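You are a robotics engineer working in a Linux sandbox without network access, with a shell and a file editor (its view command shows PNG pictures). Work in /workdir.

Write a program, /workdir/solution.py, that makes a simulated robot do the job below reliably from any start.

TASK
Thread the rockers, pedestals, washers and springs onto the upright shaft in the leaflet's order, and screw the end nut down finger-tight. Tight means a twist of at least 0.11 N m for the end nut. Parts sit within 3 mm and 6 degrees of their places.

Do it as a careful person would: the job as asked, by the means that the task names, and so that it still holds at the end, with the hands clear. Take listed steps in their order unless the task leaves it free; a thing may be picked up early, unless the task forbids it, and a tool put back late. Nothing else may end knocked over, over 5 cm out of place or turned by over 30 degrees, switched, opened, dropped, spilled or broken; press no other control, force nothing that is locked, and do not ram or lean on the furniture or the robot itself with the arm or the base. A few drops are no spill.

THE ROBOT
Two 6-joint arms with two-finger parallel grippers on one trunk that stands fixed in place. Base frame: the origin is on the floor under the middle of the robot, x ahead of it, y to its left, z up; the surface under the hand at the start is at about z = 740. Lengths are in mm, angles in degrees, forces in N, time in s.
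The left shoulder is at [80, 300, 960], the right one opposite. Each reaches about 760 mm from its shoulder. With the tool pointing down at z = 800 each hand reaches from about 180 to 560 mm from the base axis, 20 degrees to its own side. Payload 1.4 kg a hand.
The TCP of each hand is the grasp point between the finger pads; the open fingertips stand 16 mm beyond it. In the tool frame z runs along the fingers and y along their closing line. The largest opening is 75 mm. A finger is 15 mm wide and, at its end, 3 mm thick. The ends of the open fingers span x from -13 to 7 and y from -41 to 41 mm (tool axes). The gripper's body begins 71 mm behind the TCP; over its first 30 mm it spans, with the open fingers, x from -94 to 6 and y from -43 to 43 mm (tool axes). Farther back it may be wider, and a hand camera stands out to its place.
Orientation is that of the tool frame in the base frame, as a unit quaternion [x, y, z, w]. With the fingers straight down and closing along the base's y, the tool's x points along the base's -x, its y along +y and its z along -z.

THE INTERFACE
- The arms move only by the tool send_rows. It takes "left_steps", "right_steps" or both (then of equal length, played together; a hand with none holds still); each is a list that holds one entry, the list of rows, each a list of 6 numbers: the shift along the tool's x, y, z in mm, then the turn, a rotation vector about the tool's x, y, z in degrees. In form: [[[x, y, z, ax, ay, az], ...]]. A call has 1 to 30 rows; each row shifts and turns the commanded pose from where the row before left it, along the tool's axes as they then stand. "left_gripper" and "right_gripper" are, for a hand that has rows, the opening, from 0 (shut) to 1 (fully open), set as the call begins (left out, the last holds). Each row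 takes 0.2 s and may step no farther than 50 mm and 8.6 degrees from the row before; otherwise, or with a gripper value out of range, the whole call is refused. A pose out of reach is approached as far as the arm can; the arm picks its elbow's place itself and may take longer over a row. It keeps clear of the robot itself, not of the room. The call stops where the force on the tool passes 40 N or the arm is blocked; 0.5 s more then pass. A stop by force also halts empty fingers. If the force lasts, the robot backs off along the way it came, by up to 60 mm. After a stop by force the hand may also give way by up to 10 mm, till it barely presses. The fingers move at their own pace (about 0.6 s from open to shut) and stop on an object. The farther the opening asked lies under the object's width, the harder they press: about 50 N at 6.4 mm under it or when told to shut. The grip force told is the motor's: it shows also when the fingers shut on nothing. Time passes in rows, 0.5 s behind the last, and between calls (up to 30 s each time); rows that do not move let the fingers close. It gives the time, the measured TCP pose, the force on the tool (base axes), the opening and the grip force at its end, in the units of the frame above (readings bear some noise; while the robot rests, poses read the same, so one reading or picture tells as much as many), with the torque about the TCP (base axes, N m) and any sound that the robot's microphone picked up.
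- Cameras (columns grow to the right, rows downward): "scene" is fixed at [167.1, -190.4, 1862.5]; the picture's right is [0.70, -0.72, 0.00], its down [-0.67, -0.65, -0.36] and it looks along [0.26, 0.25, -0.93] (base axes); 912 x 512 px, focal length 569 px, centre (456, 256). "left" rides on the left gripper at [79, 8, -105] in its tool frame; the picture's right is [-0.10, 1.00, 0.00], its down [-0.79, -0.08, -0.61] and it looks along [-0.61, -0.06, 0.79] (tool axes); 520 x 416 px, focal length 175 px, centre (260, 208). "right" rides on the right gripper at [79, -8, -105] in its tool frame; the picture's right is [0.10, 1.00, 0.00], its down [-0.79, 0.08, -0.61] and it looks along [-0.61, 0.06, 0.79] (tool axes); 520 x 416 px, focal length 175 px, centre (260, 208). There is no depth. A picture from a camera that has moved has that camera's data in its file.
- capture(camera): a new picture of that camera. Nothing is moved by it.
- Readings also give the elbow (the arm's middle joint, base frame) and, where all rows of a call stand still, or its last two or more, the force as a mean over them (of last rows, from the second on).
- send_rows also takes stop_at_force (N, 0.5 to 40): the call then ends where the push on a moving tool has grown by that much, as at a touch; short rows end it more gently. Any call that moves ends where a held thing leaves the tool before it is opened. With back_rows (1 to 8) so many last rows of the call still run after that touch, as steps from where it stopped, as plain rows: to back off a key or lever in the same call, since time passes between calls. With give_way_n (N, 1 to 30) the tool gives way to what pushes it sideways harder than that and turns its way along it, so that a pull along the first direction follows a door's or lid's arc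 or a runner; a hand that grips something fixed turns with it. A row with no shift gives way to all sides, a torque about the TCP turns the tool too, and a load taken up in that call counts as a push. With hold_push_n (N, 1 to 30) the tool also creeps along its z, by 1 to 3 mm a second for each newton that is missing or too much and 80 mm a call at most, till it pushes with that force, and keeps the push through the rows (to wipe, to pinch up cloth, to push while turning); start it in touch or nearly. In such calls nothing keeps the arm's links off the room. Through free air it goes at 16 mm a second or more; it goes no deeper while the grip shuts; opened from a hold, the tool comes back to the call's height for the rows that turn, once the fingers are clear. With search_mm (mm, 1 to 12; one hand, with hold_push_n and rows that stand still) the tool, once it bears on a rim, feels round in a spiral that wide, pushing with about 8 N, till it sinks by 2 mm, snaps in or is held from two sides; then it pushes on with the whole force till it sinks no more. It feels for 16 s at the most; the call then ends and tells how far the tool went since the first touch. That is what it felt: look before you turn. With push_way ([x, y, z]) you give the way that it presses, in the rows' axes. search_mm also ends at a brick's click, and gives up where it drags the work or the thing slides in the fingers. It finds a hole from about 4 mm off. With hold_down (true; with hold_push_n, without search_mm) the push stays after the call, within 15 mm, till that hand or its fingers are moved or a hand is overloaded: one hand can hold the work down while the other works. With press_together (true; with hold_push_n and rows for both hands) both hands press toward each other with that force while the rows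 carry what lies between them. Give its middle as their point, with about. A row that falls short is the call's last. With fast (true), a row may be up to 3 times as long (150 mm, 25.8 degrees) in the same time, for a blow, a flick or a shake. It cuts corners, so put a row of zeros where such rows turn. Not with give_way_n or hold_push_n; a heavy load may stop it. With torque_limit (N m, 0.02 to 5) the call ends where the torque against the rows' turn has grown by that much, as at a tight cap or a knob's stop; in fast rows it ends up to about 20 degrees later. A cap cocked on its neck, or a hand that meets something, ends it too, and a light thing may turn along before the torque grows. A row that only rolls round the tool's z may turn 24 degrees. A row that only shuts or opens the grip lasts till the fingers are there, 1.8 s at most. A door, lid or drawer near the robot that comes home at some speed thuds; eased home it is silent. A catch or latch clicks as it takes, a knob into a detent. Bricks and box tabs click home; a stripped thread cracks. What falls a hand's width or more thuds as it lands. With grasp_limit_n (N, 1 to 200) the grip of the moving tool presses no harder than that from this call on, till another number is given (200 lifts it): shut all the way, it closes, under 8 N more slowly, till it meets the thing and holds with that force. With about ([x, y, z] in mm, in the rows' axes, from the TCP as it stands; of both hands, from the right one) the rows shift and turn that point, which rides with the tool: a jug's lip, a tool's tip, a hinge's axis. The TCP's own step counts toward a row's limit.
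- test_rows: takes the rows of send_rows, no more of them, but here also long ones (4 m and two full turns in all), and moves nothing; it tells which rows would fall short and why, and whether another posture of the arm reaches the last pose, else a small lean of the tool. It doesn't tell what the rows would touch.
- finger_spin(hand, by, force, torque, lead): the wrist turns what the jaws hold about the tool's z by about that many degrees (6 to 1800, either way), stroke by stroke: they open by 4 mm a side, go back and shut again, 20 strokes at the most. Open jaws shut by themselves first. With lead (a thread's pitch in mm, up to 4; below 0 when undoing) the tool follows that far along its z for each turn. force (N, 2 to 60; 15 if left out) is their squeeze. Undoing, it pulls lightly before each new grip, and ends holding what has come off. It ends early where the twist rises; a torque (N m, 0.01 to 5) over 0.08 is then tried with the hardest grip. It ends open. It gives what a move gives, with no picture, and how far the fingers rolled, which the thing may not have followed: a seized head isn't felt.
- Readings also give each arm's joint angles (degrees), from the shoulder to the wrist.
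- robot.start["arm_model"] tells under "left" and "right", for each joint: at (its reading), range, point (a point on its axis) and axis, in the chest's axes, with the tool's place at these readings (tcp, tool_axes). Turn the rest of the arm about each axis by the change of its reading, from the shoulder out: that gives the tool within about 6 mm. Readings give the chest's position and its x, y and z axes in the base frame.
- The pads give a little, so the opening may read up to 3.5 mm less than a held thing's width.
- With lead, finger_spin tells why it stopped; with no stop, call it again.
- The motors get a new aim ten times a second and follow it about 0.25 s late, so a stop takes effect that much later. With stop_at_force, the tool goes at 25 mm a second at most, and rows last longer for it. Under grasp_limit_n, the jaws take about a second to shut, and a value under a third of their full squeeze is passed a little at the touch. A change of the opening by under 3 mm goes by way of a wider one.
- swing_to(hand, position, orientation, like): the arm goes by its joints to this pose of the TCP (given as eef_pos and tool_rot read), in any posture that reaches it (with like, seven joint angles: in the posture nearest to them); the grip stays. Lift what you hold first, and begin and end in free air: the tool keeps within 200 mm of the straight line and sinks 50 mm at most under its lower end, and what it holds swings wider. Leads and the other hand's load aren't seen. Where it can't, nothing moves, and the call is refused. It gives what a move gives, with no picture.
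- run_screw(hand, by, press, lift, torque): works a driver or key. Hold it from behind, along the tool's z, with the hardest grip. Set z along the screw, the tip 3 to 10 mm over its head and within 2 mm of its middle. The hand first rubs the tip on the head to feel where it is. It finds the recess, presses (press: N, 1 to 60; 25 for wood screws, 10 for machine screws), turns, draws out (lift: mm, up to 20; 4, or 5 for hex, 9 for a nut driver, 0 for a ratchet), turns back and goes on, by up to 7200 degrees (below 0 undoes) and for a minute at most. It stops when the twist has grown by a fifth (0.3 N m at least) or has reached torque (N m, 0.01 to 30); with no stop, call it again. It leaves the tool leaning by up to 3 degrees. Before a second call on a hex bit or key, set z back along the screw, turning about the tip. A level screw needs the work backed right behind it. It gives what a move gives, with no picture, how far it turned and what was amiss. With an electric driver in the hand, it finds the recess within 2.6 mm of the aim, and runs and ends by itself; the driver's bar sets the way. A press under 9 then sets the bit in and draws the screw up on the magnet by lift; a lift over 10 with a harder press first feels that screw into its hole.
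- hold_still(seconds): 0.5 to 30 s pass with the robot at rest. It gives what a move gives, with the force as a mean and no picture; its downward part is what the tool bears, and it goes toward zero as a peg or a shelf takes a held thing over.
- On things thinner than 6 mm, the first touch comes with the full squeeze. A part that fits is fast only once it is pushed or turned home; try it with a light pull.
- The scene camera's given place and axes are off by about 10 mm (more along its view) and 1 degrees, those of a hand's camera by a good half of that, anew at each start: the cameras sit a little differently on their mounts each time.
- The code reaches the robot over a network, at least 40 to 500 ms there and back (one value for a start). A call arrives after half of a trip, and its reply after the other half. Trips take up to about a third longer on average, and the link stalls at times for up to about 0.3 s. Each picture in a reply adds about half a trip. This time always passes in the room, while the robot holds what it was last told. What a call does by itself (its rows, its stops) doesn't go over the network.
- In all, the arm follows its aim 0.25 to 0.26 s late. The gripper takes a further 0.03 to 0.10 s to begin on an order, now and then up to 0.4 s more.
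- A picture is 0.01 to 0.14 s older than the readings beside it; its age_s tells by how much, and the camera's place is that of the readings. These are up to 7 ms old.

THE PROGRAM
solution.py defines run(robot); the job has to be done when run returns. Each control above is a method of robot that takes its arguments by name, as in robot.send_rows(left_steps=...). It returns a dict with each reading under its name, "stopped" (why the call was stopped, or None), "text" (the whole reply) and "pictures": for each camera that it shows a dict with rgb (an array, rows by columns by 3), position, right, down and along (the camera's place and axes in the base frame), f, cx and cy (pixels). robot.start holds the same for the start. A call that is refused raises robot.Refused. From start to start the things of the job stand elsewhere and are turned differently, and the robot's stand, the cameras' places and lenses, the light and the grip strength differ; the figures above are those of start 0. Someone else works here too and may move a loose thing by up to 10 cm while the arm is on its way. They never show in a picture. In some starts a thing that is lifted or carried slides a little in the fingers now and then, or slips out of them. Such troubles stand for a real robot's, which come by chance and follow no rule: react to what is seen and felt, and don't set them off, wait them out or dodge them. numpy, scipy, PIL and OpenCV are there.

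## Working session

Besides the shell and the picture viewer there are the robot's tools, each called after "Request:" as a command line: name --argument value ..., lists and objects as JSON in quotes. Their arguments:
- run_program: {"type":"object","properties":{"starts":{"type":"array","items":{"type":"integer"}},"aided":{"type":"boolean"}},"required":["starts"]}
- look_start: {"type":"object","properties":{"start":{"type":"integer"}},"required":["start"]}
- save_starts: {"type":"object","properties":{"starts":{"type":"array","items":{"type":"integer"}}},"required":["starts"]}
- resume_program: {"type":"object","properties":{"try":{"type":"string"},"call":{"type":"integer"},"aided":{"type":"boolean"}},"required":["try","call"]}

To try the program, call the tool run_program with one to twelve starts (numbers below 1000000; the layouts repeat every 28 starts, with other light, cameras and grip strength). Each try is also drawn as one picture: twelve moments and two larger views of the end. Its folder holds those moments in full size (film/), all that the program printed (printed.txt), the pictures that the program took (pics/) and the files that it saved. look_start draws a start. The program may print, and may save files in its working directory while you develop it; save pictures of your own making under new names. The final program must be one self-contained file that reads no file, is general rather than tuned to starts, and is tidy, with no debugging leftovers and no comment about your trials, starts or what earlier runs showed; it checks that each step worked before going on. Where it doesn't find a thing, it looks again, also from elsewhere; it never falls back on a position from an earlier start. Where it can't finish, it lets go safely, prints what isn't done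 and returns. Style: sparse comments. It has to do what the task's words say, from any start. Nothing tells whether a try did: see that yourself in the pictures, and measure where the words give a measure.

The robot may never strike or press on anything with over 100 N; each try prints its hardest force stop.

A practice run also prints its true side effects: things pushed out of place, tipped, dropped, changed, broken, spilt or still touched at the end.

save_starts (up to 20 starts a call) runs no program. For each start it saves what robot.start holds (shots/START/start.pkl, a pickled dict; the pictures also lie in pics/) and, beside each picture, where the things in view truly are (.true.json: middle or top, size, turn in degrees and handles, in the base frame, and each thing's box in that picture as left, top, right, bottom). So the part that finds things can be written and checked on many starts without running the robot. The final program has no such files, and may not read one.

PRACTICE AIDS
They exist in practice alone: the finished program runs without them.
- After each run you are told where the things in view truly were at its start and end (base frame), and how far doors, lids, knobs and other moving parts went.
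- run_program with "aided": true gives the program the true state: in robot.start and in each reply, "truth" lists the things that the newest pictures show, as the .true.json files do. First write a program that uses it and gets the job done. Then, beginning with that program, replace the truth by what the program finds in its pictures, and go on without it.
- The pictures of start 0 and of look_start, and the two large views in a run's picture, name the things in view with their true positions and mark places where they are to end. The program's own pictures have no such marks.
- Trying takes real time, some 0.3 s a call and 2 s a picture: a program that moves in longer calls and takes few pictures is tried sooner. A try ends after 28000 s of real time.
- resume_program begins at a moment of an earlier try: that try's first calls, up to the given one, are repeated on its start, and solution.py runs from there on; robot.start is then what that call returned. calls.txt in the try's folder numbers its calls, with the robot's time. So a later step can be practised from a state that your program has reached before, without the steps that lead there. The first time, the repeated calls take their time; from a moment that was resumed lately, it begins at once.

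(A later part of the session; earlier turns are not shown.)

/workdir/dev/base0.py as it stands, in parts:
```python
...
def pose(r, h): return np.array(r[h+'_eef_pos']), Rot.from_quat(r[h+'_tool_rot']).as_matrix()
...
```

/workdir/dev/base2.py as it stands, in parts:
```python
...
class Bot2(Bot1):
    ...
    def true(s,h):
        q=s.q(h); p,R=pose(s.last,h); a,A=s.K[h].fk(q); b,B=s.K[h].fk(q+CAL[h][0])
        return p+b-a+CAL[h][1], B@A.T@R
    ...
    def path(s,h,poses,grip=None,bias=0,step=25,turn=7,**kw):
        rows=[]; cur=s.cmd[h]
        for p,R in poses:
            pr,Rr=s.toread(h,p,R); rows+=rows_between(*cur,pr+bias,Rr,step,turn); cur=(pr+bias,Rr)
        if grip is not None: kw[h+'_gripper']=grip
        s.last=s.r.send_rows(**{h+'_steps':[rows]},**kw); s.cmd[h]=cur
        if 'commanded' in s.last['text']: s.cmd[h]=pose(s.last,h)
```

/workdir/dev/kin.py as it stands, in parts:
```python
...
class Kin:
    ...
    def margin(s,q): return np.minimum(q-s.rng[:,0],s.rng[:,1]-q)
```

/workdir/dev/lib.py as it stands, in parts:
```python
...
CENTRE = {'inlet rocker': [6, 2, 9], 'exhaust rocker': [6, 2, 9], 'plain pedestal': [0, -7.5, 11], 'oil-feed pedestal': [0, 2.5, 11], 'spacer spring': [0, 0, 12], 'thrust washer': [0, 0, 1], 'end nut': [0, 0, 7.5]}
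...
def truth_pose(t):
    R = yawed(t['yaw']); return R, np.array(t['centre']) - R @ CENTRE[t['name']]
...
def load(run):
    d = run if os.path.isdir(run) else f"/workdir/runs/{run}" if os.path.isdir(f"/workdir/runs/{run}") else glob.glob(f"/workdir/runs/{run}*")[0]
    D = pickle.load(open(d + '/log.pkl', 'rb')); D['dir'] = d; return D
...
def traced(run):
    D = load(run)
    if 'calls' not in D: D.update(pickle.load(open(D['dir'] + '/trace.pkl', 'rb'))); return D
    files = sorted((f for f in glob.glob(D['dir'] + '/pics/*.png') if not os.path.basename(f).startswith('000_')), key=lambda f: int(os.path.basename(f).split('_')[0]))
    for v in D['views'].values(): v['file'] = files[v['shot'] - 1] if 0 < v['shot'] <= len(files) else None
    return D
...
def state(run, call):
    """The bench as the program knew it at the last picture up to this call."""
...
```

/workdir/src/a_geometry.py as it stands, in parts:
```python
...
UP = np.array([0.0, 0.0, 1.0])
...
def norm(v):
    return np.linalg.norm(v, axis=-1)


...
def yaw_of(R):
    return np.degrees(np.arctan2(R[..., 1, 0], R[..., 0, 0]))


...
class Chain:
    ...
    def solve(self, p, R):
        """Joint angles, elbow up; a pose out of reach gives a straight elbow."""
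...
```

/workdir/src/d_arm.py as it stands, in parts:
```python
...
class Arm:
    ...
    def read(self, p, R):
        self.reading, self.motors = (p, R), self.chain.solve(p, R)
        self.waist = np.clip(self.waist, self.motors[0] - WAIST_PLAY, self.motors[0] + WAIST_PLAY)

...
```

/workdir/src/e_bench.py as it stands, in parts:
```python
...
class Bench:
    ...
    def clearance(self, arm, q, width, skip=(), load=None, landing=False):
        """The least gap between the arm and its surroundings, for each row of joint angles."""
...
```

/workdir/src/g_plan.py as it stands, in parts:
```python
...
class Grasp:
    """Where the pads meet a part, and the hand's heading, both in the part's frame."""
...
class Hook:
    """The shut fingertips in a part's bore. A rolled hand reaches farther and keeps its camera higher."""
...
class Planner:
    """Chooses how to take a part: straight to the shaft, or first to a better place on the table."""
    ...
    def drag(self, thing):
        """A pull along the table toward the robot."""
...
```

```bash
cd /workdir; cat dev/lib.py dev/wrap.py dev/out.py dev/exp3.py dev/sq.py dev/yaws.py dev/pl.py dev/sv.py dev/pic.py dev/lg.py; ls -la runs/019_start3 runs/019_start7; du -sh runs shots; df -h /workdir
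```

```text
import glob, pickle, json, time, sys, os
for _f in sorted(glob.glob('/workdir/src/*.py')): exec(compile(open(_f).read(), _f, 'exec'))
np.set_printoptions(precision=1, suppress=True, linewidth=200)
CENTRE = {'inlet rocker': [6, 2, 9], 'exhaust rocker': [6, 2, 9], 'plain pedestal': [0, -7.5, 11], 'oil-feed pedestal': [0, 2.5, 11], 'spacer spring': [0, 0, 12], 'thrust washer': [0, 0, 1], 'end nut': [0, 0, 7.5]}
TNAME = {'inlet rocker': 'rocker', 'exhaust rocker': 'rocker', 'plain pedestal': 'pedestal', 'oil-feed pedestal': 'oil pedestal', 'spacer spring': 'spring', 'thrust washer': 'washer', 'end nut': 'nut'}
def truth_pose(t):
    R = yawed(t['yaw']); return R, np.array(t['centre']) - R @ CENTRE[t['name']]
def pic_axes(pic): return Rotation.from_matrix(np.c_[pic['right'], pic['down'], pic['along']]).as_matrix()
def overlay(view, objs, k=1, box=None, gamma=0.8, blind=True):
    im = (255*(view.rgb[:, :, ::-1]/255.)**gamma).astype(np.uint8)
    if blind: im[view.blind, 0] = im[view.blind, 0]*.7+76
    x0, y0, x1, y1 = box or (0, 0, im.shape[1], im.shape[0])
    M = np.float32([[k, 0, -x0*k + (k-1)/2], [0, k, -y0*k + (k-1)/2]])
    im = cv2.warpAffine(im, M, (int((x1-x0)*k), int((y1-y0)*k)), flags=cv2.INTER_CUBIC)
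    for sh, R, t in objs:
        P, n = sh.edges(view, R, t, 1.5)
        if not len(P): continue
        uv, z = view.project(P @ R.T + t)
        for u in uv[(np.abs(uv) < 2000).all(1)]:
            cv2.circle(im, (int(((u[0]-x0)*k-.5)*8), int(((u[1]-y0)*k-.5)*8)), 6 if k > 1.5 else 2, (255, 255, 0), -1, cv2.LINE_AA, 3)
    return im
def label(im, s): im = np.ascontiguousarray(im); cv2.putText(im, s, (3, 13), 0, .45, (0, 0, 0), 3); cv2.putText(im, s, (3, 13), 0, .45, (0, 255, 255), 1); return im
def sheet(ims, n=None, path='/tmp/a.png'):
    h = max(i.shape[0] for i in ims); w = max(i.shape[1] for i in ims); n = n or max(1, 1600//w)
    ims = [np.pad(i, ((0, h-i.shape[0]), (0, w-i.shape[1]), (0, 0))) for i in ims]
    while len(ims) % n: ims.append(ims[0]*0)
    cv2.imwrite(path, np.vstack([np.hstack(ims[k:k+n]) for k in range(0, len(ims), n)]))
class End(BaseException): pass
def load(run):
    d = run if os.path.isdir(run) else f"/workdir/runs/{run}" if os.path.isdir(f"/workdir/runs/{run}") else glob.glob(f"/workdir/runs/{run}*")[0]
    D = pickle.load(open(d + '/log.pkl', 'rb')); D['dir'] = d; return D
class Replay:
    class Refused(Exception): pass
    def __init__(s, run, upto=None):
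        s.D = load(run); s.start = s.D['start']; s.i = 0; s.upto = upto or len(s.D['log']); s.last = s.start
        s.files = sorted(f for f in glob.glob(s.D['dir'] + '/pics/*.png') if not os.path.basename(f).startswith('000_'))
        s.files.sort(key=lambda f: int(os.path.basename(f).split('_')[0])); s.k = 0
    def __getattr__(s, name):
        def call(**kw):
            if s.i >= s.upto: raise End()
            n, k, r = s.D['log'][s.i]; s.i += 1
            if n != name: raise End(f'call {s.i}: {name} instead of {n}')
            r = dict(r); r['pictures'] = {c: dict(p) for c, p in r['pictures'].items()}
            for c, p in r['pictures'].items(): p['rgb'] = cv2.imread(s.files[s.k])[:, :, ::-1].copy(); s.k += 1
            s.last = r; return r
        return call
def truths(D, upto=None):
    out = {}
    for r in [D['start']] + [e[2] for e in D['log'][:upto]]:
        for t in r.get('truth') or []:
            out[(t['name'], tuple(np.round(np.array(t['centre'])[:2] / 3)))] = t
    return list(out.values())
KIND = {'inlet rocker': 'inlet rocker', 'exhaust rocker': 'exhaust rocker', 'plain pedestal': 'plain pedestal', 'oil-feed pedestal': 'oil pedestal', 'spacer spring': 'spring', 'thrust washer': 'washer', 'end nut': 'nut'}
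def traced(run):
    D = load(run)
    if 'calls' not in D: D.update(pickle.load(open(D['dir'] + '/trace.pkl', 'rb'))); return D
    files = sorted((f for f in glob.glob(D['dir'] + '/pics/*.png') if not os.path.basename(f).startswith('000_')), key=lambda f: int(os.path.basename(f).split('_')[0]))
    for v in D['views'].values(): v['file'] = files[v['shot'] - 1] if 0 < v['shot'] <= len(files) else None
    return D
def tview(D, i):
    e = D['views'][i]; v = View(dict(rgb=cv2.imread(e['file'])[:, :, ::-1].copy(), f=e['f'], cx=260, cy=208), None, None)
    v.eye, v.R, v.tool = e['eye'], e['R'], e['tool']; v.blind = v.mask(make_hand(e['width']), *v.tool[::-1], 4); return v
class Fake:
    Refused = type('Refused', (Exception,), {})
    def __init__(s, st): s.start = st
def state(run, call):
    """The bench as the program knew it at the last picture up to this call."""
    D = traced(run); st = dict(D['start']); b = Bench(Fake(st)); k = max(i for i in D['views'] if i <= call); V = D['views'][k]
    for a in b.arms:
        a.error[:] = D['views'][max(i for i, v in D['views'].items() if i <= call and v['arm'] == a.name)]['errors']
        a.take(D['log'][max(i for i in D['calls'] if i <= call) - 1][2])
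    for name, R, t, kind in V['things']:
        th = Thing(name, R, t, kind=kind); (b.stack if t[2] > 770 else b.things).append(th)
    b.fixture = next(x for x in b.things if x.name == 'fixture'); b.to_wall, b.to_edge = D['maps']
    return D, b


# ---- dev wrapper: records every call and a trace for offline analysis
import pickle as _pickle, time as _time, traceback as _tb, inspect as _inspect, builtins as _b
class _Rec:
    def __init__(s, robot): s._r = robot; s.start = robot.start; s.Refused = robot.Refused; s.log = []; s.shots = 0
    def __getattr__(s, name):
        def call(**kw):
            r = getattr(s._r, name)(**kw)
            keep = dict(r); keep['pictures'] = {c: {k: v for k, v in p.items() if k != 'rgb'} for c, p in (r.get('pictures') or {}).items()}
            s.log.append((name, kw, keep)); s.shots += len(keep['pictures'])
            heard = [l for l in r['text'].split('\n') if l.startswith('heard')]
            if heard or r.get('stopped'): print('  t=%s' % r.get('clock'), heard, (r.get('stopped') or '')[:150])
            return r
        return call
def run(robot):
    np.set_printoptions(precision=1, suppress=True, linewidth=200)
    rec = _Rec(robot); t0 = _time.process_time()
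    calls, views, tracks, out = {}, {}, [], []
    def where():
        f = _inspect.currentframe().f_back.f_back; names = []
        while f and f.f_code.co_name != 'run':
            if f.f_code.co_name not in ('<listcomp>', 'send', '<genexpr>'): names.append(f.f_code.co_name)
            f = f.f_back
        return '>'.join(names[::-1])
    take, look, track = Arm.take, Arm.look, View.track
    def take2(a, r):
        take(a, r)
        if rec.log:
            L = job.load; p, R = a.pose
            calls[len(rec.log)] = dict(arm=a.name, pose=(p, R), q=a.joints, lag=a.aim[0] - a.reading[0], lagR=turn_of(a.aim[1] @ a.reading[1].T), where=where(), bias=a.bias.copy(),
                                       load=L and (L.kind, R @ L.R, p + R @ L.t), axis=job.bench.fixture and job.bench.fixture.t.copy())
    def look2(a, picture=None):
        v = look(a, picture); v.call = len(rec.log)
        views[v.call] = dict(arm=a.name, eye=v.eye, R=v.R, tool=v.tool, f=v.f, width=a.width, where=where(), shot=rec.shots, errors=a.error.copy(), joints=v.joints,
                             things=[(x.name, x.R.copy(), x.t.copy(), x.kind) for x in job.bench.things + job.bench.stack], load=job.load and (job.load.name, job.load.R.copy(), job.load.t.copy())); return v
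    def track2(v, name, R, t, *a, **k):
        s = track(v, name, R, t, *a, **k); w = _inspect.currentframe().f_back.f_code.co_name
        if w not in ('evidence', 'refine', '<listcomp>'): tracks.append(dict(call=v.call, name=name, R0=R.copy(), t0=t.copy(), R=s.R, t=s.t, support=s.support, n=0 if s.points is None else len(s.points), where=w, eye=v.eye, cam=v.R, tool=v.tool))
        return s
    Arm.take, Arm.look, View.track = take2, look2, track2
    globals()['print'] = lambda *a, **k: out.append((len(rec.log), ' '.join(map(str, a))))
    job = Job(rec)
    try: job.run()
    except Exception: out.append((len(rec.log), _tb.format_exc()[-700:])); _b.print(out[-1][1][-200:])
    b = job.bench
    _b.print('calls', len(rec.log), 'cpu %.0f' % (_time.process_time() - t0), 'stack', len(b.stack), 'troubles', sum('trouble' in s for _, s in out))
    _pickle.dump(dict(start=robot.start, log=rec.log, calls=calls, views=views, tracks=tracks, out=out, errors=[a.error for a in b.arms],
                      fixture=b.fixture and (b.fixture.R, b.fixture.t), maps=(b.to_wall, b.to_edge)), open('log.pkl', 'wb'))
# prints the program's messages:  python3 dev/out.py RUN...
import pickle, sys, glob
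for run in sys.argv[1:]:
    D = pickle.load(open(glob.glob(f'/workdir/runs/{run}*')[0] + '/log.pkl' if not glob.glob(f'/workdir/runs/{run}') else f'/workdir/runs/{run}/log.pkl', 'rb')); print('==', run); last = None
    ev = [(k, s[:int(__import__("os").environ.get("W", 110))] if "Traceback" not in s and "File" not in s else s[-200:]) for k, s in D['out']]
    for k, s in ev:
        if s != last: print(k, s)
        last = s


_thread = Job.thread
def _t(self):
    if self.load.name == "washer" and norm(self.bench.fixture.t[:2] - [520, 105]) < 20 and not getattr(self, "_done", 0):
        self._done = 1
        return self.set_aside()
    return _thread(self)
Job.thread = _t
# python3 dev/sq.py RUN a b : calls with the true yaws of the parts on the shaft near the hand
exec(open('/workdir/dev/lib.py').read())
D = traced(sys.argv[1]); ax = D['fixture'][1]
for a, b in zip(sys.argv[2::2], sys.argv[3::2]):
  for i in range(int(a), int(b) + 1):
    n, kw, r = D['log'][i - 1]
    T = [(t['name'][:3], *truth_pose(t)) for t in r.get('truth') or [] if t['name'] in CENTRE and ('rocker' in t['name'] or 'ped' in t['name'])]
    T = sorted([t for t in T if norm((t[2] - ax)[:2]) < 6], key=lambda t: -t[2][2])[:2]
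    ts = ' '.join('%s z%.1f y%.1f' % (n_, p[2], yaw_of(R)) for n_, R, p in T)
    if i in D['calls']:
        c = D['calls'][i]; h = c['arm']; p, R = c['pose']
        print(i, h[0], c['where'].split('>', 1)[-1][-20:], (p - ax * [1, 1, 0]), 'h%.1f t%.0f' % (heading_of(R), tilt_of(R)), 'lag', c['lag'], 'w', r[h + '_gripper_width'], '|', ts)
    else: print(i, n, '|', ts, [s[:50] for k, s in D['out'] if k == i][:1])
# true yaw changes of parts that sit on the stack:  python3 dev/yaws.py RUN...
exec(open('/workdir/dev/lib.py').read())
for run in sys.argv[1:]:
    D = traced(run); S = D['fixture'][1]; last = {}; print('==', run); tops = np.cumsum([776] + [SHAPES[TNAME.get(k, k if k in SHAPES else 'pedestal')].height for k in ORDER])
    for i, (n, kw, r) in enumerate(D['log'], 1):
        c = D['calls'].get(i)
        for x in r.get('truth') or []:
            if x['name'] in TNAME and SHAPES[TNAME[x['name']]].period == 360:
                R, t = truth_pose(x); k = int(np.abs(tops - t[2]).argmin())
                if norm((t - S)[:2]) < 6 and abs(tops[k] - t[2]) < 2.5 and k < 17 and KIND[x["name"]] == ORDER[k]:
                    if k in last and abs(last[k] - x['yaw']) >= 2: print(i, k, x['name'][:8], last[k], '->', x['yaw'], c and c['where'].split('>', 1)[-1][-30:], c and c['load'] and c['load'][0])
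                    if k not in last or abs(last[k] - x['yaw']) >= 2: last[k] = x['yaw']
    print(last)
exec(open('/workdir/dev/lib.py').read())
class Fake:
    def __init__(s, st): s.start = st
def setup(s):
    st = pickle.load(open(f'/workdir/shots/{s}/start.pkl', 'rb')); bench = Bench(Fake(st)); T = {}
    for f in glob.glob(f'/workdir/shots/{s}/pics/*.true.json'):
        for t in json.load(open(f))['things']: T[(t['name'], tuple(t['centre']))] = t
    for t in T.values():
        if t['name'] in CENTRE:
            R, p = truth_pose(t); bench.things.append(Thing(TNAME[t['name']], R if SHAPES[TNAME[t['name']]].period else UPRIGHT, p, kind=KIND[t['name']]))
    W = np.array([x.t for x in bench.things if x.name == 'washer']); c = np.array([np.median(W[:, 0]), W[:, 1].min() + 104, TABLE])
    bench.fixture = Thing('fixture', UPRIGHT, c + [25, 255, 0], kind='fixture'); bench.things += [bench.fixture, Thing('rack', UPRIGHT, c, kind='rack')]
    wall = (CELLS[..., 0] > bench.fixture.t[0] + 245) & (CELLS[..., 1] > bench.fixture.t[1] - 50)
    bench.to_wall = distance_from(wall); bench.to_edge = distance_from(wall | (CELLS[..., 0] < bench.fixture.t[0] - 235) | (np.abs(CELLS[..., 1]) > 560))
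    return bench
if __name__ == '__main__':
  for s in eval(sys.argv[1]):
    bench = setup(s); pl = Planner(bench); out = []; t0 = time.time()
    for kind in ORDER[:-1]:
        word = ''
        for k in range(5):
            cands = [x for x in bench.things if x.kind == kind]
            if not cands: word += '?'; th = None; break
            P = [(pl.direct(x), x) for x in cands]; P = [x for x in P if x[0] and (x[0].score > -18 or k)]
            if P: p, th = max(P, key=lambda x: x[0].score); word += '%s%.0f' % (p.arm.name[0].upper(), -p.score); break
            P = [(pl.restage(x), x) for x in cands]; P = [x for x in P if x[0]]
            if P: p, th = max(P, key=lambda x: x[0].score); th.t, th.R = p.goal[0], yawed(p.goal[1]); word += '%s%.0f>' % (p.arm.name[0], -p.score); continue
            P = [(pl.drag(x), x) for x in cands]; P = [x for x in P if x[0]]
            if P: p, th = max(P, key=lambda x: x[0].score); th.t = th.t + p.goal; word += 'd%.0f(h%d r%d t%d %s)>' % (-p.score, p.grasp.heading, p.grasp.roll, p.tilt, p.goal[:2].round()); continue
            word += 'FAIL'; th = cands[0]; break
        out.append(word); name = TNAME.get(kind, {'oil pedestal': 'oil pedestal'}.get(kind, kind))
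        if th: bench.things.remove(th)
        bench.stack.append(Thing(name, yawed(-90), np.r_[bench.fixture.t[:2], bench.top]))
    print(s, ' '.join(out), 't%.0f' % (time.time() - t0), flush=True)
exec(open('/workdir/dev/lib.py').read())
def offline(rb, sv, n=None):
    arms = {a.name: a for a in sv.bench.arms}
    for a in arms.values(): sv.add(a.look(rb.start['pictures'][a.name]))
    done = False; seen_right = False; k = 0
    for name, kw, r in rb.D['log']:
        r = getattr(rb, name)()
        if name == 'capture':
            a = arms[kw['camera']]; k += 1
            if a.name == 'left' and seen_right and not done: sv.register(); done = True
            seen_right |= a.name == 'right'
            v = a.look(r['pictures'][a.name])
            if tilt_of(v.tool[1]) < 47: sv.add(v)
            if k >= (n or (16 if '014' in rb.D['dir'] or '013' in rb.D['dir'] else 18)): break
        else:
            for a in arms.values(): a.take(r)
    sv.register()
def check(run, draw=False):
    rb = Replay(run); bench = Bench(rb); sv = Survey(bench); t0 = time.time()
    offline(rb, sv)
    T = [t for t in truths(rb.D, rb.i) if t['name'] in CENTRE]; A = []; B = []; Y = []; bad = []; used = []
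    for t in T:
        R, p = truth_pose(t); th = min(bench.things, key=lambda x: norm(x.t - p) + 99 * (x.name in ('rack', 'fixture')))
        if norm(th.t - p) > 45: bad.append(('miss', t['name'], p.round().tolist())); continue
        if th.kind != KIND[t['name']]: bad.append(('kind', t['name'], th.kind))
        A.append(th.t[:2]); B.append(p[:2]); Y.append(wrap(yaw_of(th.R) - t['yaw']) if th.shape.period else np.nan); used.append(th)
    A = np.array(A); B = np.array(B); a = A - A.mean(0); b = B - B.mean(0)
    ang = np.degrees(np.arctan2((a[:, 0] * b[:, 1] - a[:, 1] * b[:, 0]).sum(), (a * b).sum())); res = a @ yawed(ang)[:2, :2].T - b; sc = (res * b).sum() / (b * b).sum()
    rk = [x for x in bench.things if x.name == 'rocker']
    print(run, 'shift', B.mean(0) - A.mean(0), 'ang %.1f' % ang, 'res rms %.1f max %.1f' % (np.sqrt((res ** 2).sum(1).mean()), norm(res).max()), 'scale %.2f%% rest %.1f' % (100 * sc, np.sqrt(((res - sc * b) ** 2).sum(1).mean())), 'yaw max %.1f' % np.nanmax(np.abs(np.array(Y) + ang)), 'fixyaw %.1f' % wrap(yaw_of(bench.fixture.R) + ang, 180),
          'views', len(sv.views), 'extra', [(x.name, x.t[:2].round().tolist()) for x in bench.things if x not in used and x.name not in ('rack', 'fixture', 'nut', 'washer')], sv.missing(), bad, 't%.0f' % (time.time() - t0))
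    print('    shade', np.sort([shade(x, sv.views) for x in rk]).astype(float).round(2).tolist(), 'nip', [round(nipple(x, sv.views)) for x in bench.things if 'ped' in x.name], 'ev', np.sort([evidence(x, sv.views)[2] for x in bench.things])[:3].round(2).tolist(), 'minsee', min(len(x.sightings) for x in bench.things), 'fix', len(bench.fixture.sightings), 'off', [np.abs(a.offsets).max().round(1).item() for a in bench.arms], 'slack', np.abs([v.slack for v in sv.views]).max(0).round(2).tolist())
    c = B.mean(0) - yawed(ang)[:2, :2] @ A.mean(0)
    for a in bench.arms:
        P0 = a.chain.point[0]; print('    ', a.name, 'J1 %.1f' % (a.offsets[0] + ang * a.chain.axis[0][2]), a.offsets[1:], 'base', yawed(ang) @ (P0 + a.base) + np.r_[c, 0] - P0, a.camera_shift, a.camera_turn)
    if draw:
        ims = [label(overlay(v, [(x.shape, x.R, x.t) for x in bench.things], 1, (0, 0, 520, 300)), str(i)) for i, v in enumerate(sv.views)]
        m = np.dstack([bench.bare * 120, (bench.to_edge > 0) * 120, (bench.to_wall < 0) * 200]).astype(np.uint8)[::-1, ::-1]
        sheet(ims + [cv2.resize(m, None, fx=3, fy=3, interpolation=0)], 4)
    return bench, sv
if __name__ == '__main__':
    for run in sys.argv[2:]: check(run, sys.argv[1] == 'd')
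# python3 dev/pic.py zoom x0,y0,x1,y1 RUN:call[,call] ...
exec(open('/workdir/dev/lib.py').read())
ims = []; k = float(sys.argv[1]); bx = eval(sys.argv[2])
for spec in sys.argv[3:]:
    run, idx = spec.split(':'); D = traced(run)
    for i in ([i for i, v in D['views'].items() if idx in v['where']] if not idx[0].isdigit() else map(int, idx.split(','))):
        v = tview(D, i); T = [t for t in D['tracks'] if t['call'] == i]
        ims.append(label(overlay(v, [(SHAPES[t['name']], t['R'], t['t']) for t in T] if not os.environ.get('RAW') else [], k, bx, blind=not os.environ.get('RAW')), '%s %d %s' % (run[-3:], i, ' '.join('%.2f' % t['support'] for t in T))))
sheet(ims)
# python3 dev/lg.py RUN from to
exec(open('/workdir/dev/lib.py').read())
D = traced(sys.argv[1]); print('fixture', D['fixture'][1])
for a, b in zip(sys.argv[2::2], sys.argv[3::2]):
  for i in range(int(a), int(b) + 1):
    n, kw, r = D['log'][i - 1]
    if i in D['calls']:
        c = D['calls'][i]; h = c['arm']; p, R = c['pose']
        print(i, h[0], c['where'].split('>', 1)[-1][-24:], len(kw.get(h + '_steps', [[]])[0]), p, 'h%.0f t%.0f' % (heading_of(R), tilt_of(R)), 'lag', c['lag'], 'F', np.round(r[h + '_contact_force']).astype(int), 'T%.1f' % norm(np.array(r[h + '_wrist_torque'])), 'w', r[h + '_gripper_width'], (r['stopped'] or '')[:22])
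    else: print(i, n, *['| %s %s s%.2f n%d d%s r%s' % (t['where'], t['name'], t['support'], t['n'], t['t'] - t['t0'], turn_of(t['R'] @ t['R0'].T)) for t in D['tracks'] if t['call'] == i][:3])
    for k, s in D['out']:
        if k == i: print('   >>', s[:100])
runs/019_start3:
total 8552
drwxr-xr-x  2 agent agent    4096 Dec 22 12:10 .
drwxr-xr-x 39 agent agent    4096 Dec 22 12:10 ..
-rw-r--r--  1 agent agent   16311 Jan  1  1970 calls.txt
-rw-r--r--  1 agent agent 1442087 Jan  1  1970 film.png
-rw-r--r--  1 agent agent 7182529 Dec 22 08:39 log.pkl
-rw-r--r--  1 agent agent      39 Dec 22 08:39 printed.txt
-rw-r--r--  1 agent agent   95586 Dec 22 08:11 solution.py

runs/019_start7:
total 9684
drwxr-xr-x  2 agent agent    4096 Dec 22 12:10 .
drwxr-xr-x 39 agent agent    4096 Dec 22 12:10 ..
-rw-r--r--  1 agent agent   22316 Jan  1  1970 calls.txt
-rw-r--r--  1 agent agent 1299864 Jan  1  1970 film.png
-rw-r--r--  1 agent agent 8477945 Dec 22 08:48 log.pkl
-rw-r--r--  1 agent agent      39 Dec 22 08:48 printed.txt
-rw-r--r--  1 agent agent   95586 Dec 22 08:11 solution.py
264M	runs
149M	shots
Filesystem      Size  Used Avail Use% Mounted on
/dev/vda        252G  1.9G   80G   3% /
```

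```bash
cd /workdir; ls shots; ls shots/* | head -20; ls pics | head; for d in runs/01[4-9]*; do ls -la $d/log.pkl; done; nproc; free -g
```

```text
0
1
10
11
12
13
14
15
16
17
18
19
2
20
21
22
23
24
25
26
27
28
29
3
30
31
32
33
34
35
36
37
38
39
4
5
6
7
8
9
shots/0:
pics
start.pkl

shots/1:
pics
start.pkl

shots/10:
pics
start.pkl

shots/11:
pics
start.pkl

shots/12:
pics
start.pkl

-rw-r--r-- 1 agent agent 2832950 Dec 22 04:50 runs/014_start14/log.pkl
-rw-r--r-- 1 agent agent 2982416 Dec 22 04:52 runs/014_start18/log.pkl
-rw-r--r-- 1 agent agent 2751516 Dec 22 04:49 runs/014_start3/log.pkl
-rw-r--r-- 1 agent agent 2964350 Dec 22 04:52 runs/014_start5/log.pkl
-rw-r--r-- 1 agent agent 2832918 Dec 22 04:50 runs/014_start7/log.pkl
-rw-r--r-- 1 agent agent 2832670 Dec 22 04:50 runs/014_start9/log.pkl
-rw-r--r-- 1 agent agent 4534009 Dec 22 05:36 runs/015_start11/log.pkl
-rw-r--r-- 1 agent agent 4607081 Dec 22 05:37 runs/015_start5/log.pkl
-rw-r--r-- 1 agent agent 4831558 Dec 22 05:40 runs/015_start9/log.pkl
-rw-r--r-- 1 agent agent 4592780 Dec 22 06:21 runs/016_start0/log.pkl
-rw-r--r-- 1 agent agent 6538264 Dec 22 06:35 runs/016_start11/log.pkl
-rw-r--r-- 1 agent agent 3533526 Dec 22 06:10 runs/016_start5/log.pkl
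-rw-r--r-- 1 agent agent 4989700 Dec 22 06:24 runs/016_start9/log.pkl
-rw-r--r-- 1 agent agent 4292442 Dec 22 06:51 runs/017_start0/log.pkl
-rw-r--r-- 1 agent agent 4093281 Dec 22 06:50 runs/017_start11/log.pkl
-rw-r--r-- 1 agent agent 5285305 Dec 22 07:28 runs/018_start1/log.pkl
-rw-r--r-- 1 agent agent 4922483 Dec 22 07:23 runs/018_start11/log.pkl
-rw-r--r-- 1 agent agent 6452474 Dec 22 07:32 runs/018_start15/log.pkl
-rw-r--r-- 1 agent agent 5112846 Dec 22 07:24 runs/018_start19/log.pkl
-rw-r--r-- 1 agent agent 5381071 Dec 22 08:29 runs/019_start17/log.pkl
-rw-r--r-- 1 agent agent 7696765 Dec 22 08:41 runs/019_start27/log.pkl
-rw-r--r-- 1 agent agent 7182529 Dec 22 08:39 runs/019_start3/log.pkl
-rw-r--r-- 1 agent agent 8477945 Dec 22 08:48 runs/019_start7/log.pkl
2
               total        used        free      shared  buff/cache   available
Mem:               3           0           3           0           0           3
Swap:              0           0           0
```

```bash
cd /workdir; export OMP_NUM_THREADS=1; cat dev/slides.py | head -30; cat > /tmp/s.py <<'E'
exec(open('/workdir/dev/lib.py').read())
for run in sorted(glob.glob('/workdir/runs/01[5-9]*')):
    D = traced(run)
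    if 'calls' not in D: continue
    picks = 0; held=False; t0=None
    for i,(n,kw,r) in enumerate(D['log'],1):
        c = D['calls'].get(i)
        if c:
            if c['load'] and not held: picks+=1; t0=r['clock']
            held=bool(c['load'])
        if r.get('stopped') and 'left' in r['stopped'] or (r.get('stopped') and 'held' in r['stopped']):
            print('   ',i, r['clock'], 'since pick %.1f'%(r['clock']-t0), 'pick',picks, r['stopped'][:70], c and c['where'][-30:], c and c['load'] and (c['load'][0], c['load'][2]), [l for l in r['text'].split('\n') if l.startswith('heard')])
    print(os.path.basename(run), 'picks', picks, 'clock', D['log'][-1][2].get('clock'))
st=D['start']; print(st['arm_model']['left']['range'], st['arm_model']['left']['at'])
E
python3 /tmp/s.py 2>&1 | tail -50
```

```text
# error of the load estimate in the hand's heading frame (ahead, left, up) at the first look by the shaft: python3 dev/slides.py RUN...
exec(open('/workdir/dev/lib.py').read())
for run in sys.argv[1:]:
    D = traced(run); rows = []
    for T in D['tracks']:
        if T['where'] == 'check_load':
            i = T['call']; tr = [x for x in D['log'][i - 1][2].get('truth') or [] if x['name'] in TNAME and norm(truth_pose(x)[1] - T['t0']) < 30 and TNAME[x['name']] == T['name']]
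            if tr and (not rows or rows[-1][0] < i):
                R, t = truth_pose(tr[0]); H = yawed(heading_of(T['tool'][1]))
                rows.append((i, T['name'][:6], H.T @ (t - T['t0']), H.T @ (T['t'] - T['t0']), tr[0]['tilt'], np.degrees(np.arccos(T['R0'][2, 2])), H.T @ turn_of(T['R'] @ T['R0'].T), wrap(tr[0]['yaw'] - yaw_of(T['R0'])) if SHAPES[T['name']].period else 0, T['support']))
    E = np.array([r[2] for r in rows]); print(run, len(rows), 'mean', E.mean(0), 'sd', E.std(0), 'after', (E - [r[3] for r in rows]).std(0))
    for r in rows:
        if norm(r[2] - E.mean(0)) > 3.5 or abs(r[4] - r[5]) > 2.5 or abs(r[7]) > 3 or r[8] < .6 or abs(r[6][1]) > 2.5: print('  ', r[0], r[1], 'true', r[2], 'seen', r[3], 'tilt true %d est %.1f' % r[4:6], 'seen', r[6], 'dyaw %.0f s%.2f' % r[7:9])
Traceback (most recent call last):
  File "/tmp/s.py", line 9, in <module>
    if c['load'] and not held: picks+=1; t0=r['clock']
       ~^^^^^^^^
KeyError: 'load'
```

```bash
cd /workdir; export OMP_NUM_THREADS=1; W=100 python3 dev/out.py 019_start3 | grep -v "^[0-9]*   " | cut -c1-110
```

```text
== 019_start3
51 missing []
51 direct inlet rocker [493.4 264.3 740. ] left 10 52.0 -4
89 inlet rocker s0.61 [-0.3  0.5  0.8] -6.2
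98 inlet rocker s0.65 [0.1 0.2 0.4] -0.6
98 direct plain pedestal [ 484.1 -373.9  740. ] right 90 52.0 -2
127 plain pedestal s0.80 [-0.   0.2  1.1] -0.3
127 direct exhaust rocker [508.6 414.6 740. ] left 0 52.0 -4
157 exhaust rocker s0.75 [-0.2 -0.  -0.4] -2.0
157 direct washer [ 546.1 -303.3  756. ] right 75 56.0 -8
189 washer s0.96 [ 0.3 -0.5  0.9] 69.6
189 direct spring [486.2 129.4 740. ] left -105 52.0 -1
219 spring s0.83 [ 0.7 -0.6  2.5] 144.5
219 direct washer [ 545.8 -355.8  756. ] right 60 56.0 -8
252 washer s0.92 [-0.1 -0.   1.4] 85.0
252 direct inlet rocker [412.7   9.3 740. ] left 20 52.0 -4
285 inlet rocker s0.65 [0.7 0.3 1.5] 2.9
297 inlet rocker s0.56 [0.8 0.5 0.8] 12.5
309 inlet rocker s0.63 [0.5 0.4 1.7] 3.9
321 inlet rocker s0.60 [0.6 0.4 1.2] 12.8
321 drag oil pedestal [ 728.4 -174.8  740. ] right -15 50.0 26
336 drag oil pedestal [ 703.8 -181.1  740. ] right -15 50.0 26
349 restage oil pedestal [ 652.3 -192.9  740. ] right 180 40.0 -11
362 direct oil pedestal [ 437.7 -201.2  740. ] left 90 52.0 -1
398 oil pedestal s0.69 [0.8 0.5 3.2] 1.3
398 direct exhaust rocker [621.1 136.1 740. ] left 0 52.0 -3
430 exhaust rocker s0.75 [1.5 0.  0.8] -4.7
443 exhaust rocker s0.41 [-0.3  0.2 -0.6] 30.4
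454 exhaust rocker s0.35 [ 0.2 -0.2  1.4] 21.0
466 exhaust rocker s0.32 [-0.4  0.1  0.2] -37.1
466 direct washer [ 546.1 -250.6  756. ] right 75 52.0 -8
497 washer s0.88 [ 0.9 -0.6  2.3] 54.9
497 direct spring [ 627.2 -276.9  740. ] right 0 52.0 -3
530 spring s0.85 [0.6 0.7 0.7] 120.0
530 direct washer [ 545.2 -199.3  756. ] right 60 52.0 -8
556 washer s0.98 [ 1.  -0.7  2. ] 69.9
556 restage inlet rocker [401.1 158.8 740. ] left 180 0.0 -7
570 direct inlet rocker [397.9 159.3 740. ] left 20 52.0 -4
590 inlet rocker s0.62 [0.2 0.5 0.4] -2.0
590 restage plain pedestal [ 451.6 -106.1  740. ] left 180 30.0 -3
597 trouble: the left arm stopped: stopped in row 10 (left hand): the held thing left the tool; the comm
606 direct plain pedestal [ 449.9 -121.7  740. ] left 90 52.0 -1
634 plain pedestal s0.71 [1.  1.2 3.4] -0.5
634 drag exhaust rocker [714.2 150.4 740. ] left -30 50.0 29
645 restage exhaust rocker [650.6 166.  740. ] left 200 52.0 -15
651 trouble: the left arm stopped: stopped in row 4 (left hand): the held thing left the tool; the comma
659 restage exhaust rocker [638.2 167.8 740. ] left 190 44.0 -13
672 direct exhaust rocker [479.4 159.6 740. ] right 160 52.0 -11
680 trouble: the exhaust rocker has left the fingers
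687 direct exhaust rocker [459.2 157.6 740. ] right 160 52.0 -11
718 exhaust rocker s0.79 [0.1 0.1 2.1] -4.1
728 exhaust rocker s0.73 [ 1.  -0.   1.7] 0.1
728 direct washer [ 545.3 -146.9  756. ] right 60 52.0 -8
751 washer s0.95 [ 0.4 -0.4  2.4] 70.1
751 trouble: the nut can't be reached
751 Stopped: the nut is not in its place. Not done: nut.
```

```bash
cd /workdir; export OMP_NUM_THREADS=1; sed -i "s/c\['load'\]/c.get('load')/g" /tmp/s.py; sed -i "s/c.get('load')\[/c['load'][/g" /tmp/s.py; python3 /tmp/s.py 2>&1 | tail -50; python3 dev/lg.py 019_start3 594 599 649 653 677 681 | cut -c1-170
```

```text
015_start11 picks 0 clock None
Traceback (most recent call last):
  File "/tmp/s.py", line 12, in <module>
    print('   ',i, r['clock'], 'since pick %.1f'%(r['clock']-t0), 'pick',picks, r['stopped'][:70], c and c['where'][-30:], c and c.get('load') and (c['load'][0], c['load'][2]), [l for l in r['text'].split('\n') if l.startswith('heard')])
                                                  ~~~~~~~~~~^~~
TypeError: unsupported operand type(s) for -: 'float' and 'NoneType'
fixture [569.9   4.6 740. ]
594 l fetch>pick>lower>go 4 [ 454.6 -100.9  760.5] h-64 t30 lag [ 0.6  2.9 -5.3] F [-1  2  2] T0.1 w 60.9 
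595 l fetch>pick>close_on>grip 1 [ 453.4 -102.   760.5] h-64 t30 lag [ 1.1  3.2 -5.3] F [-2  2  1] T0.1 w 46.2 
596 l fetch>pick>go 4 [451.  -98.2 821.2] h-64 t29 lag [ 3.4 -0.4  9.3] F [10 -8 -2] T0.1 w 46.2 
597 l ch>put_down>travel>sweep 10 [ 436.8 -112.2  833.8] h-0 t30 lag [1.3 0.6 1.6] F [0 0 0] T0.1 w 0.0 stopped in row 10 (lef
   >>   t=934.6 [] stopped in row 10 (left hand): the held thing left the tool; the commanded pose is now 
   >> trouble: the left arm stopped: stopped in row 10 (left hand): the held thing left the tool; the comm
598 l recover>grip 1 [ 436.7 -112.2  833.6] h-0 t30 lag [0.1 0.  0.2] F [-1  1  0] T0.0 w 61.4 
599 l recover>go 1 [ 436.7 -112.2  833.8] h-0 t30 lag [0.8 0.8 0.9] F [0 0 0] T0.0 w 61.4 
649 l fetch>pick>lower>go 4 [648.5 172.  757.8] h-71 t52 lag [ 0.  -2.  -3.8] F [-12   0   2] T0.1 w 43.8 
650 l fetch>pick>close_on>grip 1 [649.8 171.5 758.5] h-71 t52 lag [-1.  -0.4 -4.5] F [-1  0  1] T0.0 w 28.8 
651 l fetch>pick>go 4 [647.7 171.6 826. ] h-71 t52 lag [ 0.9 -1.3  3.1] F [1 0 1] T0.0 w 0.2 stopped in row 4 (left
   >>   t=1023.9 [] stopped in row 4 (left hand): the held thing left the tool; the commanded pose is now 
   >> trouble: the left arm stopped: stopped in row 4 (left hand): the held thing left the tool; the comma
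652 l recover>grip 1 [647.6 171.3 827.6] h-71 t52 lag [ 0.1  0.1 -1.7] F [1 1 0] T0.0 w 43.8 
653 l recover>go 1 [647.4 171.3 827.6] h-71 t52 lag [ 0.  -0.6 -0.8] F [-2  0  0] T0.0 w 43.8 
677 r fetch>pick>lower>go 4 [473.9 159.9 757.5] h9 t52 lag [-2.7  3.3 -4.7] F [ 0 -2  3] T0.1 w 43.4 
678 r fetch>pick>settle>go 1 [473.2 160.8 758. ] h9 t52 lag [-2.6  3.7 -4.6] F [-2 -3  0] T0.0 w 43.4 
679 r fetch>pick>close_on>grip 1 [474.3 161.2 758.1] h9 t52 lag [-3.7  3.3 -4.7] F [-1 -3  1] T0.1 w 28.7 
680 r fetch>pick>go 4 [472.2 158.3 824. ] h9 t51 lag [-2.6  7.1  4.3] F [-3 -4 -2] T0.1 w 0.4 
   >> trouble: the exhaust rocker has left the fingers
681 r recover>grip 1 [472.  158.1 823.9] h9 t51 lag [-1.6  6.6  4.4] F [2 2 0] T0.0 w 43.8 
```

```bash
cd /workdir; export OMP_NUM_THREADS=1; cat > /tmp/s.py <<'E'
exec(open('/workdir/dev/lib.py').read())
D,b = state('019_start3',751)
a=b.arms[0]; print(a.chain.range.tolist(), a.chain.at, a.chain.point, a.chain.tcp)
print([(t.name,t.t.round().tolist(), round(float(yaw_of(t.R)))) for t in b.things])
pl=Planner(b); nut=[t for t in b.things if t.name=='nut'][0]
for arm in b.arms:
  for h in range(-90,91,10):
    row=[]
    for tilt in (20,35,44,50,56,62):
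        g=Grasp((0,0),0,19,5.6); p,R=g.pose(nut.t,np.array([h*1.0]),np.array([tilt*1.0])); q=arm.solve(p,R)
        row.append('%4.0f/%3.0f'%(arm.margin(q)[0], b.clearance(arm,q,33,[nut],landing=True)[0]))
    print(arm.name[0],h,*row)
m=b.to_wall[40:70:2, 55:100:2]; print(m.astype(int))
E
python3 /tmp/s.py 2>&1 | tail -70
```

```text
[[-148.0, 173.0], [-88.0, 118.0], [2.0, 175.0], [-88.0, 88.0], [2.0, 178.0], [-118.0, 118.0]] [ 0.2 27.2 93.2 59.7 89.8 -0.2] [[  59.9  299.9  919.1]
 [  79.9  299.8  960. ]
 [ 200.7  299.3 1194.7]
 [ 442.4  298.3 1122.4]
 [ 481.7  298.1 1048.3]
 [ 442.2  298.2 1013.1]] [397.9 298.2 882.2]
[('fixture', [570.0, 5.0, 740.0], 0), ('nut', [706.0, -20.0, 740.0], 53), ('rack', [544.0, -251.0, 740.0], 0), ('pedestal', [852.0, -43.0, 740.0], -82)]
l -90  -10/-40  -10/-32  -10/-21  -10/-17  -10/-11  -10/-12
l -80  -10/-44  -10/-33  -10/-17  -10/ -7  -10/ -3  -10/-12
l -70  -10/-46  -10/-26  -10/-11  -10/ -3  -10/ -1  -10/-12
l -60  -10/-46  -10/-21  -10/ -9  -10/ -4  -10/  2  -10/-14
l -50  -10/-47  -10/-25  -10/-17  -10/-10  -10/ -5    4/-15
l -40  -10/-45  -10/-31  -10/-22  -10/-19  -10/-10   16/-25
l -30  -10/-43  -10/-35  -10/-32  -10/-27    1/-20   20/-29
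l -20  -10/-43  -10/-39  -10/-39  -10/-37   -1/-31   20/-35
l -10  -10/-44  -10/-38  -10/-44  -10/-43  -10/-41   14/-46
l 0  -10/-44  -10/-45  -10/-47  -10/-42  -10/-39  -10/-43
l 10  -10/-41  -10/-46  -10/-47  -10/-42  -10/-39  -10/-44
l 20  -10/-41  -10/-44  -10/-47  -10/-40  -10/-36  -10/-34
l 30  -10/-38  -10/-47  -10/-54  -10/-50  -10/-47  -10/-37
l 40  -10/-38  -10/-53  -10/-49  -10/-49  -10/-47  -10/-41
l 50  -10/-38  -10/-43  -10/-45  -10/-38  -10/-31  -10/-25
l 60  -10/-38  -10/-46  -10/-37  -10/-30  -10/-24  -10/-16
l 70  -10/-38  -10/-44  -10/-42  -10/-39  -10/-28  -15/-13
l 80  -10/-38  -10/-46  -10/-45  -15/-31  -20/-19  -26/-14
l 90  -10/-41  -10/-47  -17/-39  -22/-28  -27/-24  -33/-19
r -90  -10/-25  -11/-31  -17/-36  -22/-25  -27/-20  -33/-16
r -80  -10/-28  -10/-36  -10/-45  -14/-33  -19/-19  -25/-11
r -70  -10/-29  -10/-43  -10/-43  -10/-44  -10/-32  -13/-18
r -60  -10/-24  -10/-44  -10/-44  -10/-46  -10/-45  -10/-32
r -50  -10/-20  -10/-37  -10/-48  -10/-46  -10/-36  -10/-37
r -40  -10/-16  -10/-30  -10/-43  -10/-42  -10/-45  -10/-39
r -30  -10/-18  -10/-35  -10/-47  -10/-47  -10/-42  -10/-42
r -20  -10/-22  -10/-36  -10/-40  -10/-37  -10/-43  -10/-49
r -10  -10/-26  -10/-34  -10/-40  -10/-35  -10/-39  -10/-44
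r 0  -10/-29  -10/-31  -10/-38  -10/-35  -10/-35   -1/-43
r 10  -10/-29  -10/-29  -10/-30  -10/-29  -10/-29   14/-39
r 20  -10/-29  -10/-25  -10/-21  -10/-22   -5/-24   19/-26
r 30  -10/-29  -10/-21  -10/-18  -10/-15  -10/-15   18/-15
r 40  -10/-31  -10/-17  -10/-14  -10/-13  -10/-10   12/-15
r 50  -10/-29  -10/-17  -10/ -7  -10/ -3  -10/ -1  -10/-14
r 60  -10/-25  -10/-13  -10/ -9  -10/ -5  -10/  1  -10/-13
r 70  -10/-20  -10/-15  -10/ -6  -10/ -3  -10/  2  -10/-12
r 80  -10/-15  -10/-17  -10/ -8  -10/ -5  -10/ -3  -10/-11
r 90  -10/-15  -10/-14  -10/-10  -10/ -6  -10/ -5  -10/-11
[[334 322 310 298 286 278 274 270 266 262 258 255 255 252 248 245 244 240 236 235 234 230 226]
 [318 306 294 282 270 258 254 250 246 242 238 235 235 232 228 225 224 220 216 215 214 210 206]
 [302 290 278 266 254 242 234 230 226 222 218 215 215 212 208 205 204 200 196 195 194 190 186]
 [288 274 262 250 238 226 214 210 206 202 198 195 195 192 188 185 184 180 176 175 174 170 166]
 [276 260 246 234 222 210 198 190 186 182 178 175 175 172 168 165 164 160 156 155 154 150 146]
 [264 248 232 218 206 194 182 170 166 162 158 155 155 152 148 145 144 140 136 135 134 130 126]
 [252 236 220 204 190 178 166 154 146 142 138 135 135 132 128 125 124 120 116 115 114 110 106]
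 [240 224 208 192 176 162 150 138 126 122 118 115 115 112 108 105 104 100  96  95  95  90  86]
 [228 212 196 180 164 148 134 122 110 102  98  95  95  92  88  85  85  80  76  75  75  70  66]
 [220 202 184 168 152 136 120 106  94  82  78  75  75  74  68  65  65  60  56  55  55  52  46]
 [208 198 178 158 140 124 108  92  79  66  58  55  55  55  48  45  45  44  36  35  35  35  26]
 [196 194 174 154 134 114  96  80  65  51  38  35  35  35  30  25  25  25  16  15  15  15   9]
 [184 190 170 150 130 110  90  70  52  37  23  15  15  15  15   5   5   5   5  -5  -5  -5  -5]
 [178 186 166 146 126 106  86  66  46  26   9  -5  -5  -5  -5  -5  -5  -5  -5  -5  -5  -5  -5]
 [170 185 165 145 125 105  85  65  45  25   5  -5  -5  -5  -5  -5  -5  -5  -5  -5  -5  -5  -5]]
```

```bash
cd /workdir; export OMP_NUM_THREADS=1; cat > /tmp/s.py <<'E'
exec(open('/workdir/dev/lib.py').read())
D,b = state('019_start3',751)
b.things=[t for t in b.things if t.name!='pedestal']
pl=Planner(b); nut=[t for t in b.things if t.name=='nut'][0]
for arm,hs in zip(b.arms,(range(-60,-19,10),range(10,61,10))):
  for roll in (-60,-45,-30,30,45,60):
   for h in hs:
    row=[]
    for tilt in (56,59,62,65):
        g=Hook(h,roll,7); p,R=g.pose(nut.t,0,np.array([tilt*1.0])); q=arm.solve(p,R); q2=arm.solve(p+45*UP,R)
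        row.append('%3.0f %3.0f/%3.0f'%(arm.margin(q)[0],arm.margin(q2)[0], b.clearance(arm,q,0,[nut],landing=True)[0]))
    if max(int(r.split()[0]) for r in row)>5 and max(int(r.split('/')[1]) for r in row if int(r.split()[0])>0)>-6: print(arm.name[0],roll,h,*row,sep=' | ')
print(pl.drag(nut))
E
python3 /tmp/s.py 2>&1 | tail -70
```

```text
l | 45 | -60 |   0   2/ -6 |  11  13/ -5 |  18  20/ -7 |  22  25/-10
r | -60 | 60 |   6   8/ -6 |  14  16/ -4 |  19  22/ -9 |  23  27/ -8
r | -45 | 60 | -10 -10/ -5 |   2   5/ -1 |  11  14/ -1 |  17  20/ -9
None
```

```bash
cd /workdir; export OMP_NUM_THREADS=1; cat > /tmp/s.py <<'E'
exec(open('/workdir/dev/lib.py').read())
for run in sorted(glob.glob('/workdir/runs/01[3-9]*')):
    D = load(run); L=D['log']; prev=None
    for i,(n,kw,r) in enumerate(L,1):
        if n=='capture': continue
        if prev:
            for h in ('left','right'):
                w0,w1=prev[h+'_gripper_width'],r[h+'_gripper_width']
                if w0>12 and w1<6 and h+'_gripper' not in kw:
                    print(os.path.basename(run), i, h, w0, w1, np.array(prev[h+'_eef_pos']), np.array(r[h+'_eef_pos']), 'dt %.1f'%(r['clock']-prev['clock']), (r['stopped'] or '')[:30], [l for l in r['text'].split('\n') if l.startswith('heard')])
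        prev=r
far=[]
for s in range(28):
    T={}
    for f in glob.glob(f'/workdir/shots/{s}/pics/*.true.json'):
        for t in json.load(open(f))['things']: T[(t['name'], tuple(t['centre']))] = t
    P=np.array([truth_pose(t)[1] for t in T.values() if t['name'] in CENTRE])
    far.append(round(np.minimum(norm(P[:,:2]-[60,300]),norm(P[:,:2]-[60,-300])).max()))
print(far)
D=traced('019_start3'); 
for i in (40,51,400,751):
    k=max(j for j in D['views'] if j<=i); print(k,[(t[2].round().tolist()) for t in D['views'][k]['things'] if t[0]=='nut'])
E
python3 /tmp/s.py 2>&1 | tail -70
```

```text
016_start9 56 right 18.2 0.0 [311.2  67.6 834.4] [311.7  67.5 834.8] dt 0.9 stopped in row 1 (right hand): []
017_start0 213 right 17.9 0.1 [ 521.2 -109.1  787.5] [ 519.6 -109.8  777. ] dt 1.0  []
017_start0 239 right 20.7 0.0 [ 491.8 -268.8  783. ] [ 492.8 -271.   775.8] dt 1.1  []
017_start11 180 right 23.2 0.2 [ 295.  -332.1  789.6] [ 306.2 -327.1  774.6] dt 1.3  []
017_start11 191 right 50.8 0.0 [ 300.1 -410.2  813.8] [ 299.2 -413.1  790.8] dt 3.0  []
017_start11 205 right 36.6 3.2 [ 282.7 -332.5  789.7] [ 292.8 -328.6  774.2] dt 2.0  []
019_start3 597 left 46.2 0.0 [ 447.9 -104.7  825.7] [ 433.7 -120.8  837.6] dt 3.4 stopped in row 10 (left hand): []
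019_start3 651 left 28.8 0.2 [648.4 171.5 764. ] [646.1 172.4 831.4] dt 2.2 stopped in row 4 (left hand):  []
019_start3 680 right 28.7 0.4 [480.2 158.7 755.5] [479.  154.8 821.5] dt 1.4  []
[693, 558, 653, 680, 639, 608, 669, 727, 654, 595, 604, 535, 580, 652, 608, 567, 615, 697, 636, 601, 640, 645, 666, 625, 667, 638, 631, 672]
40 [[707.0, -20.0, 740.0]]
51 [[707.0, -20.0, 740.0]]
400 [[706.0, -20.0, 740.0]]
751 [[706.0, -20.0, 740.0]]
```

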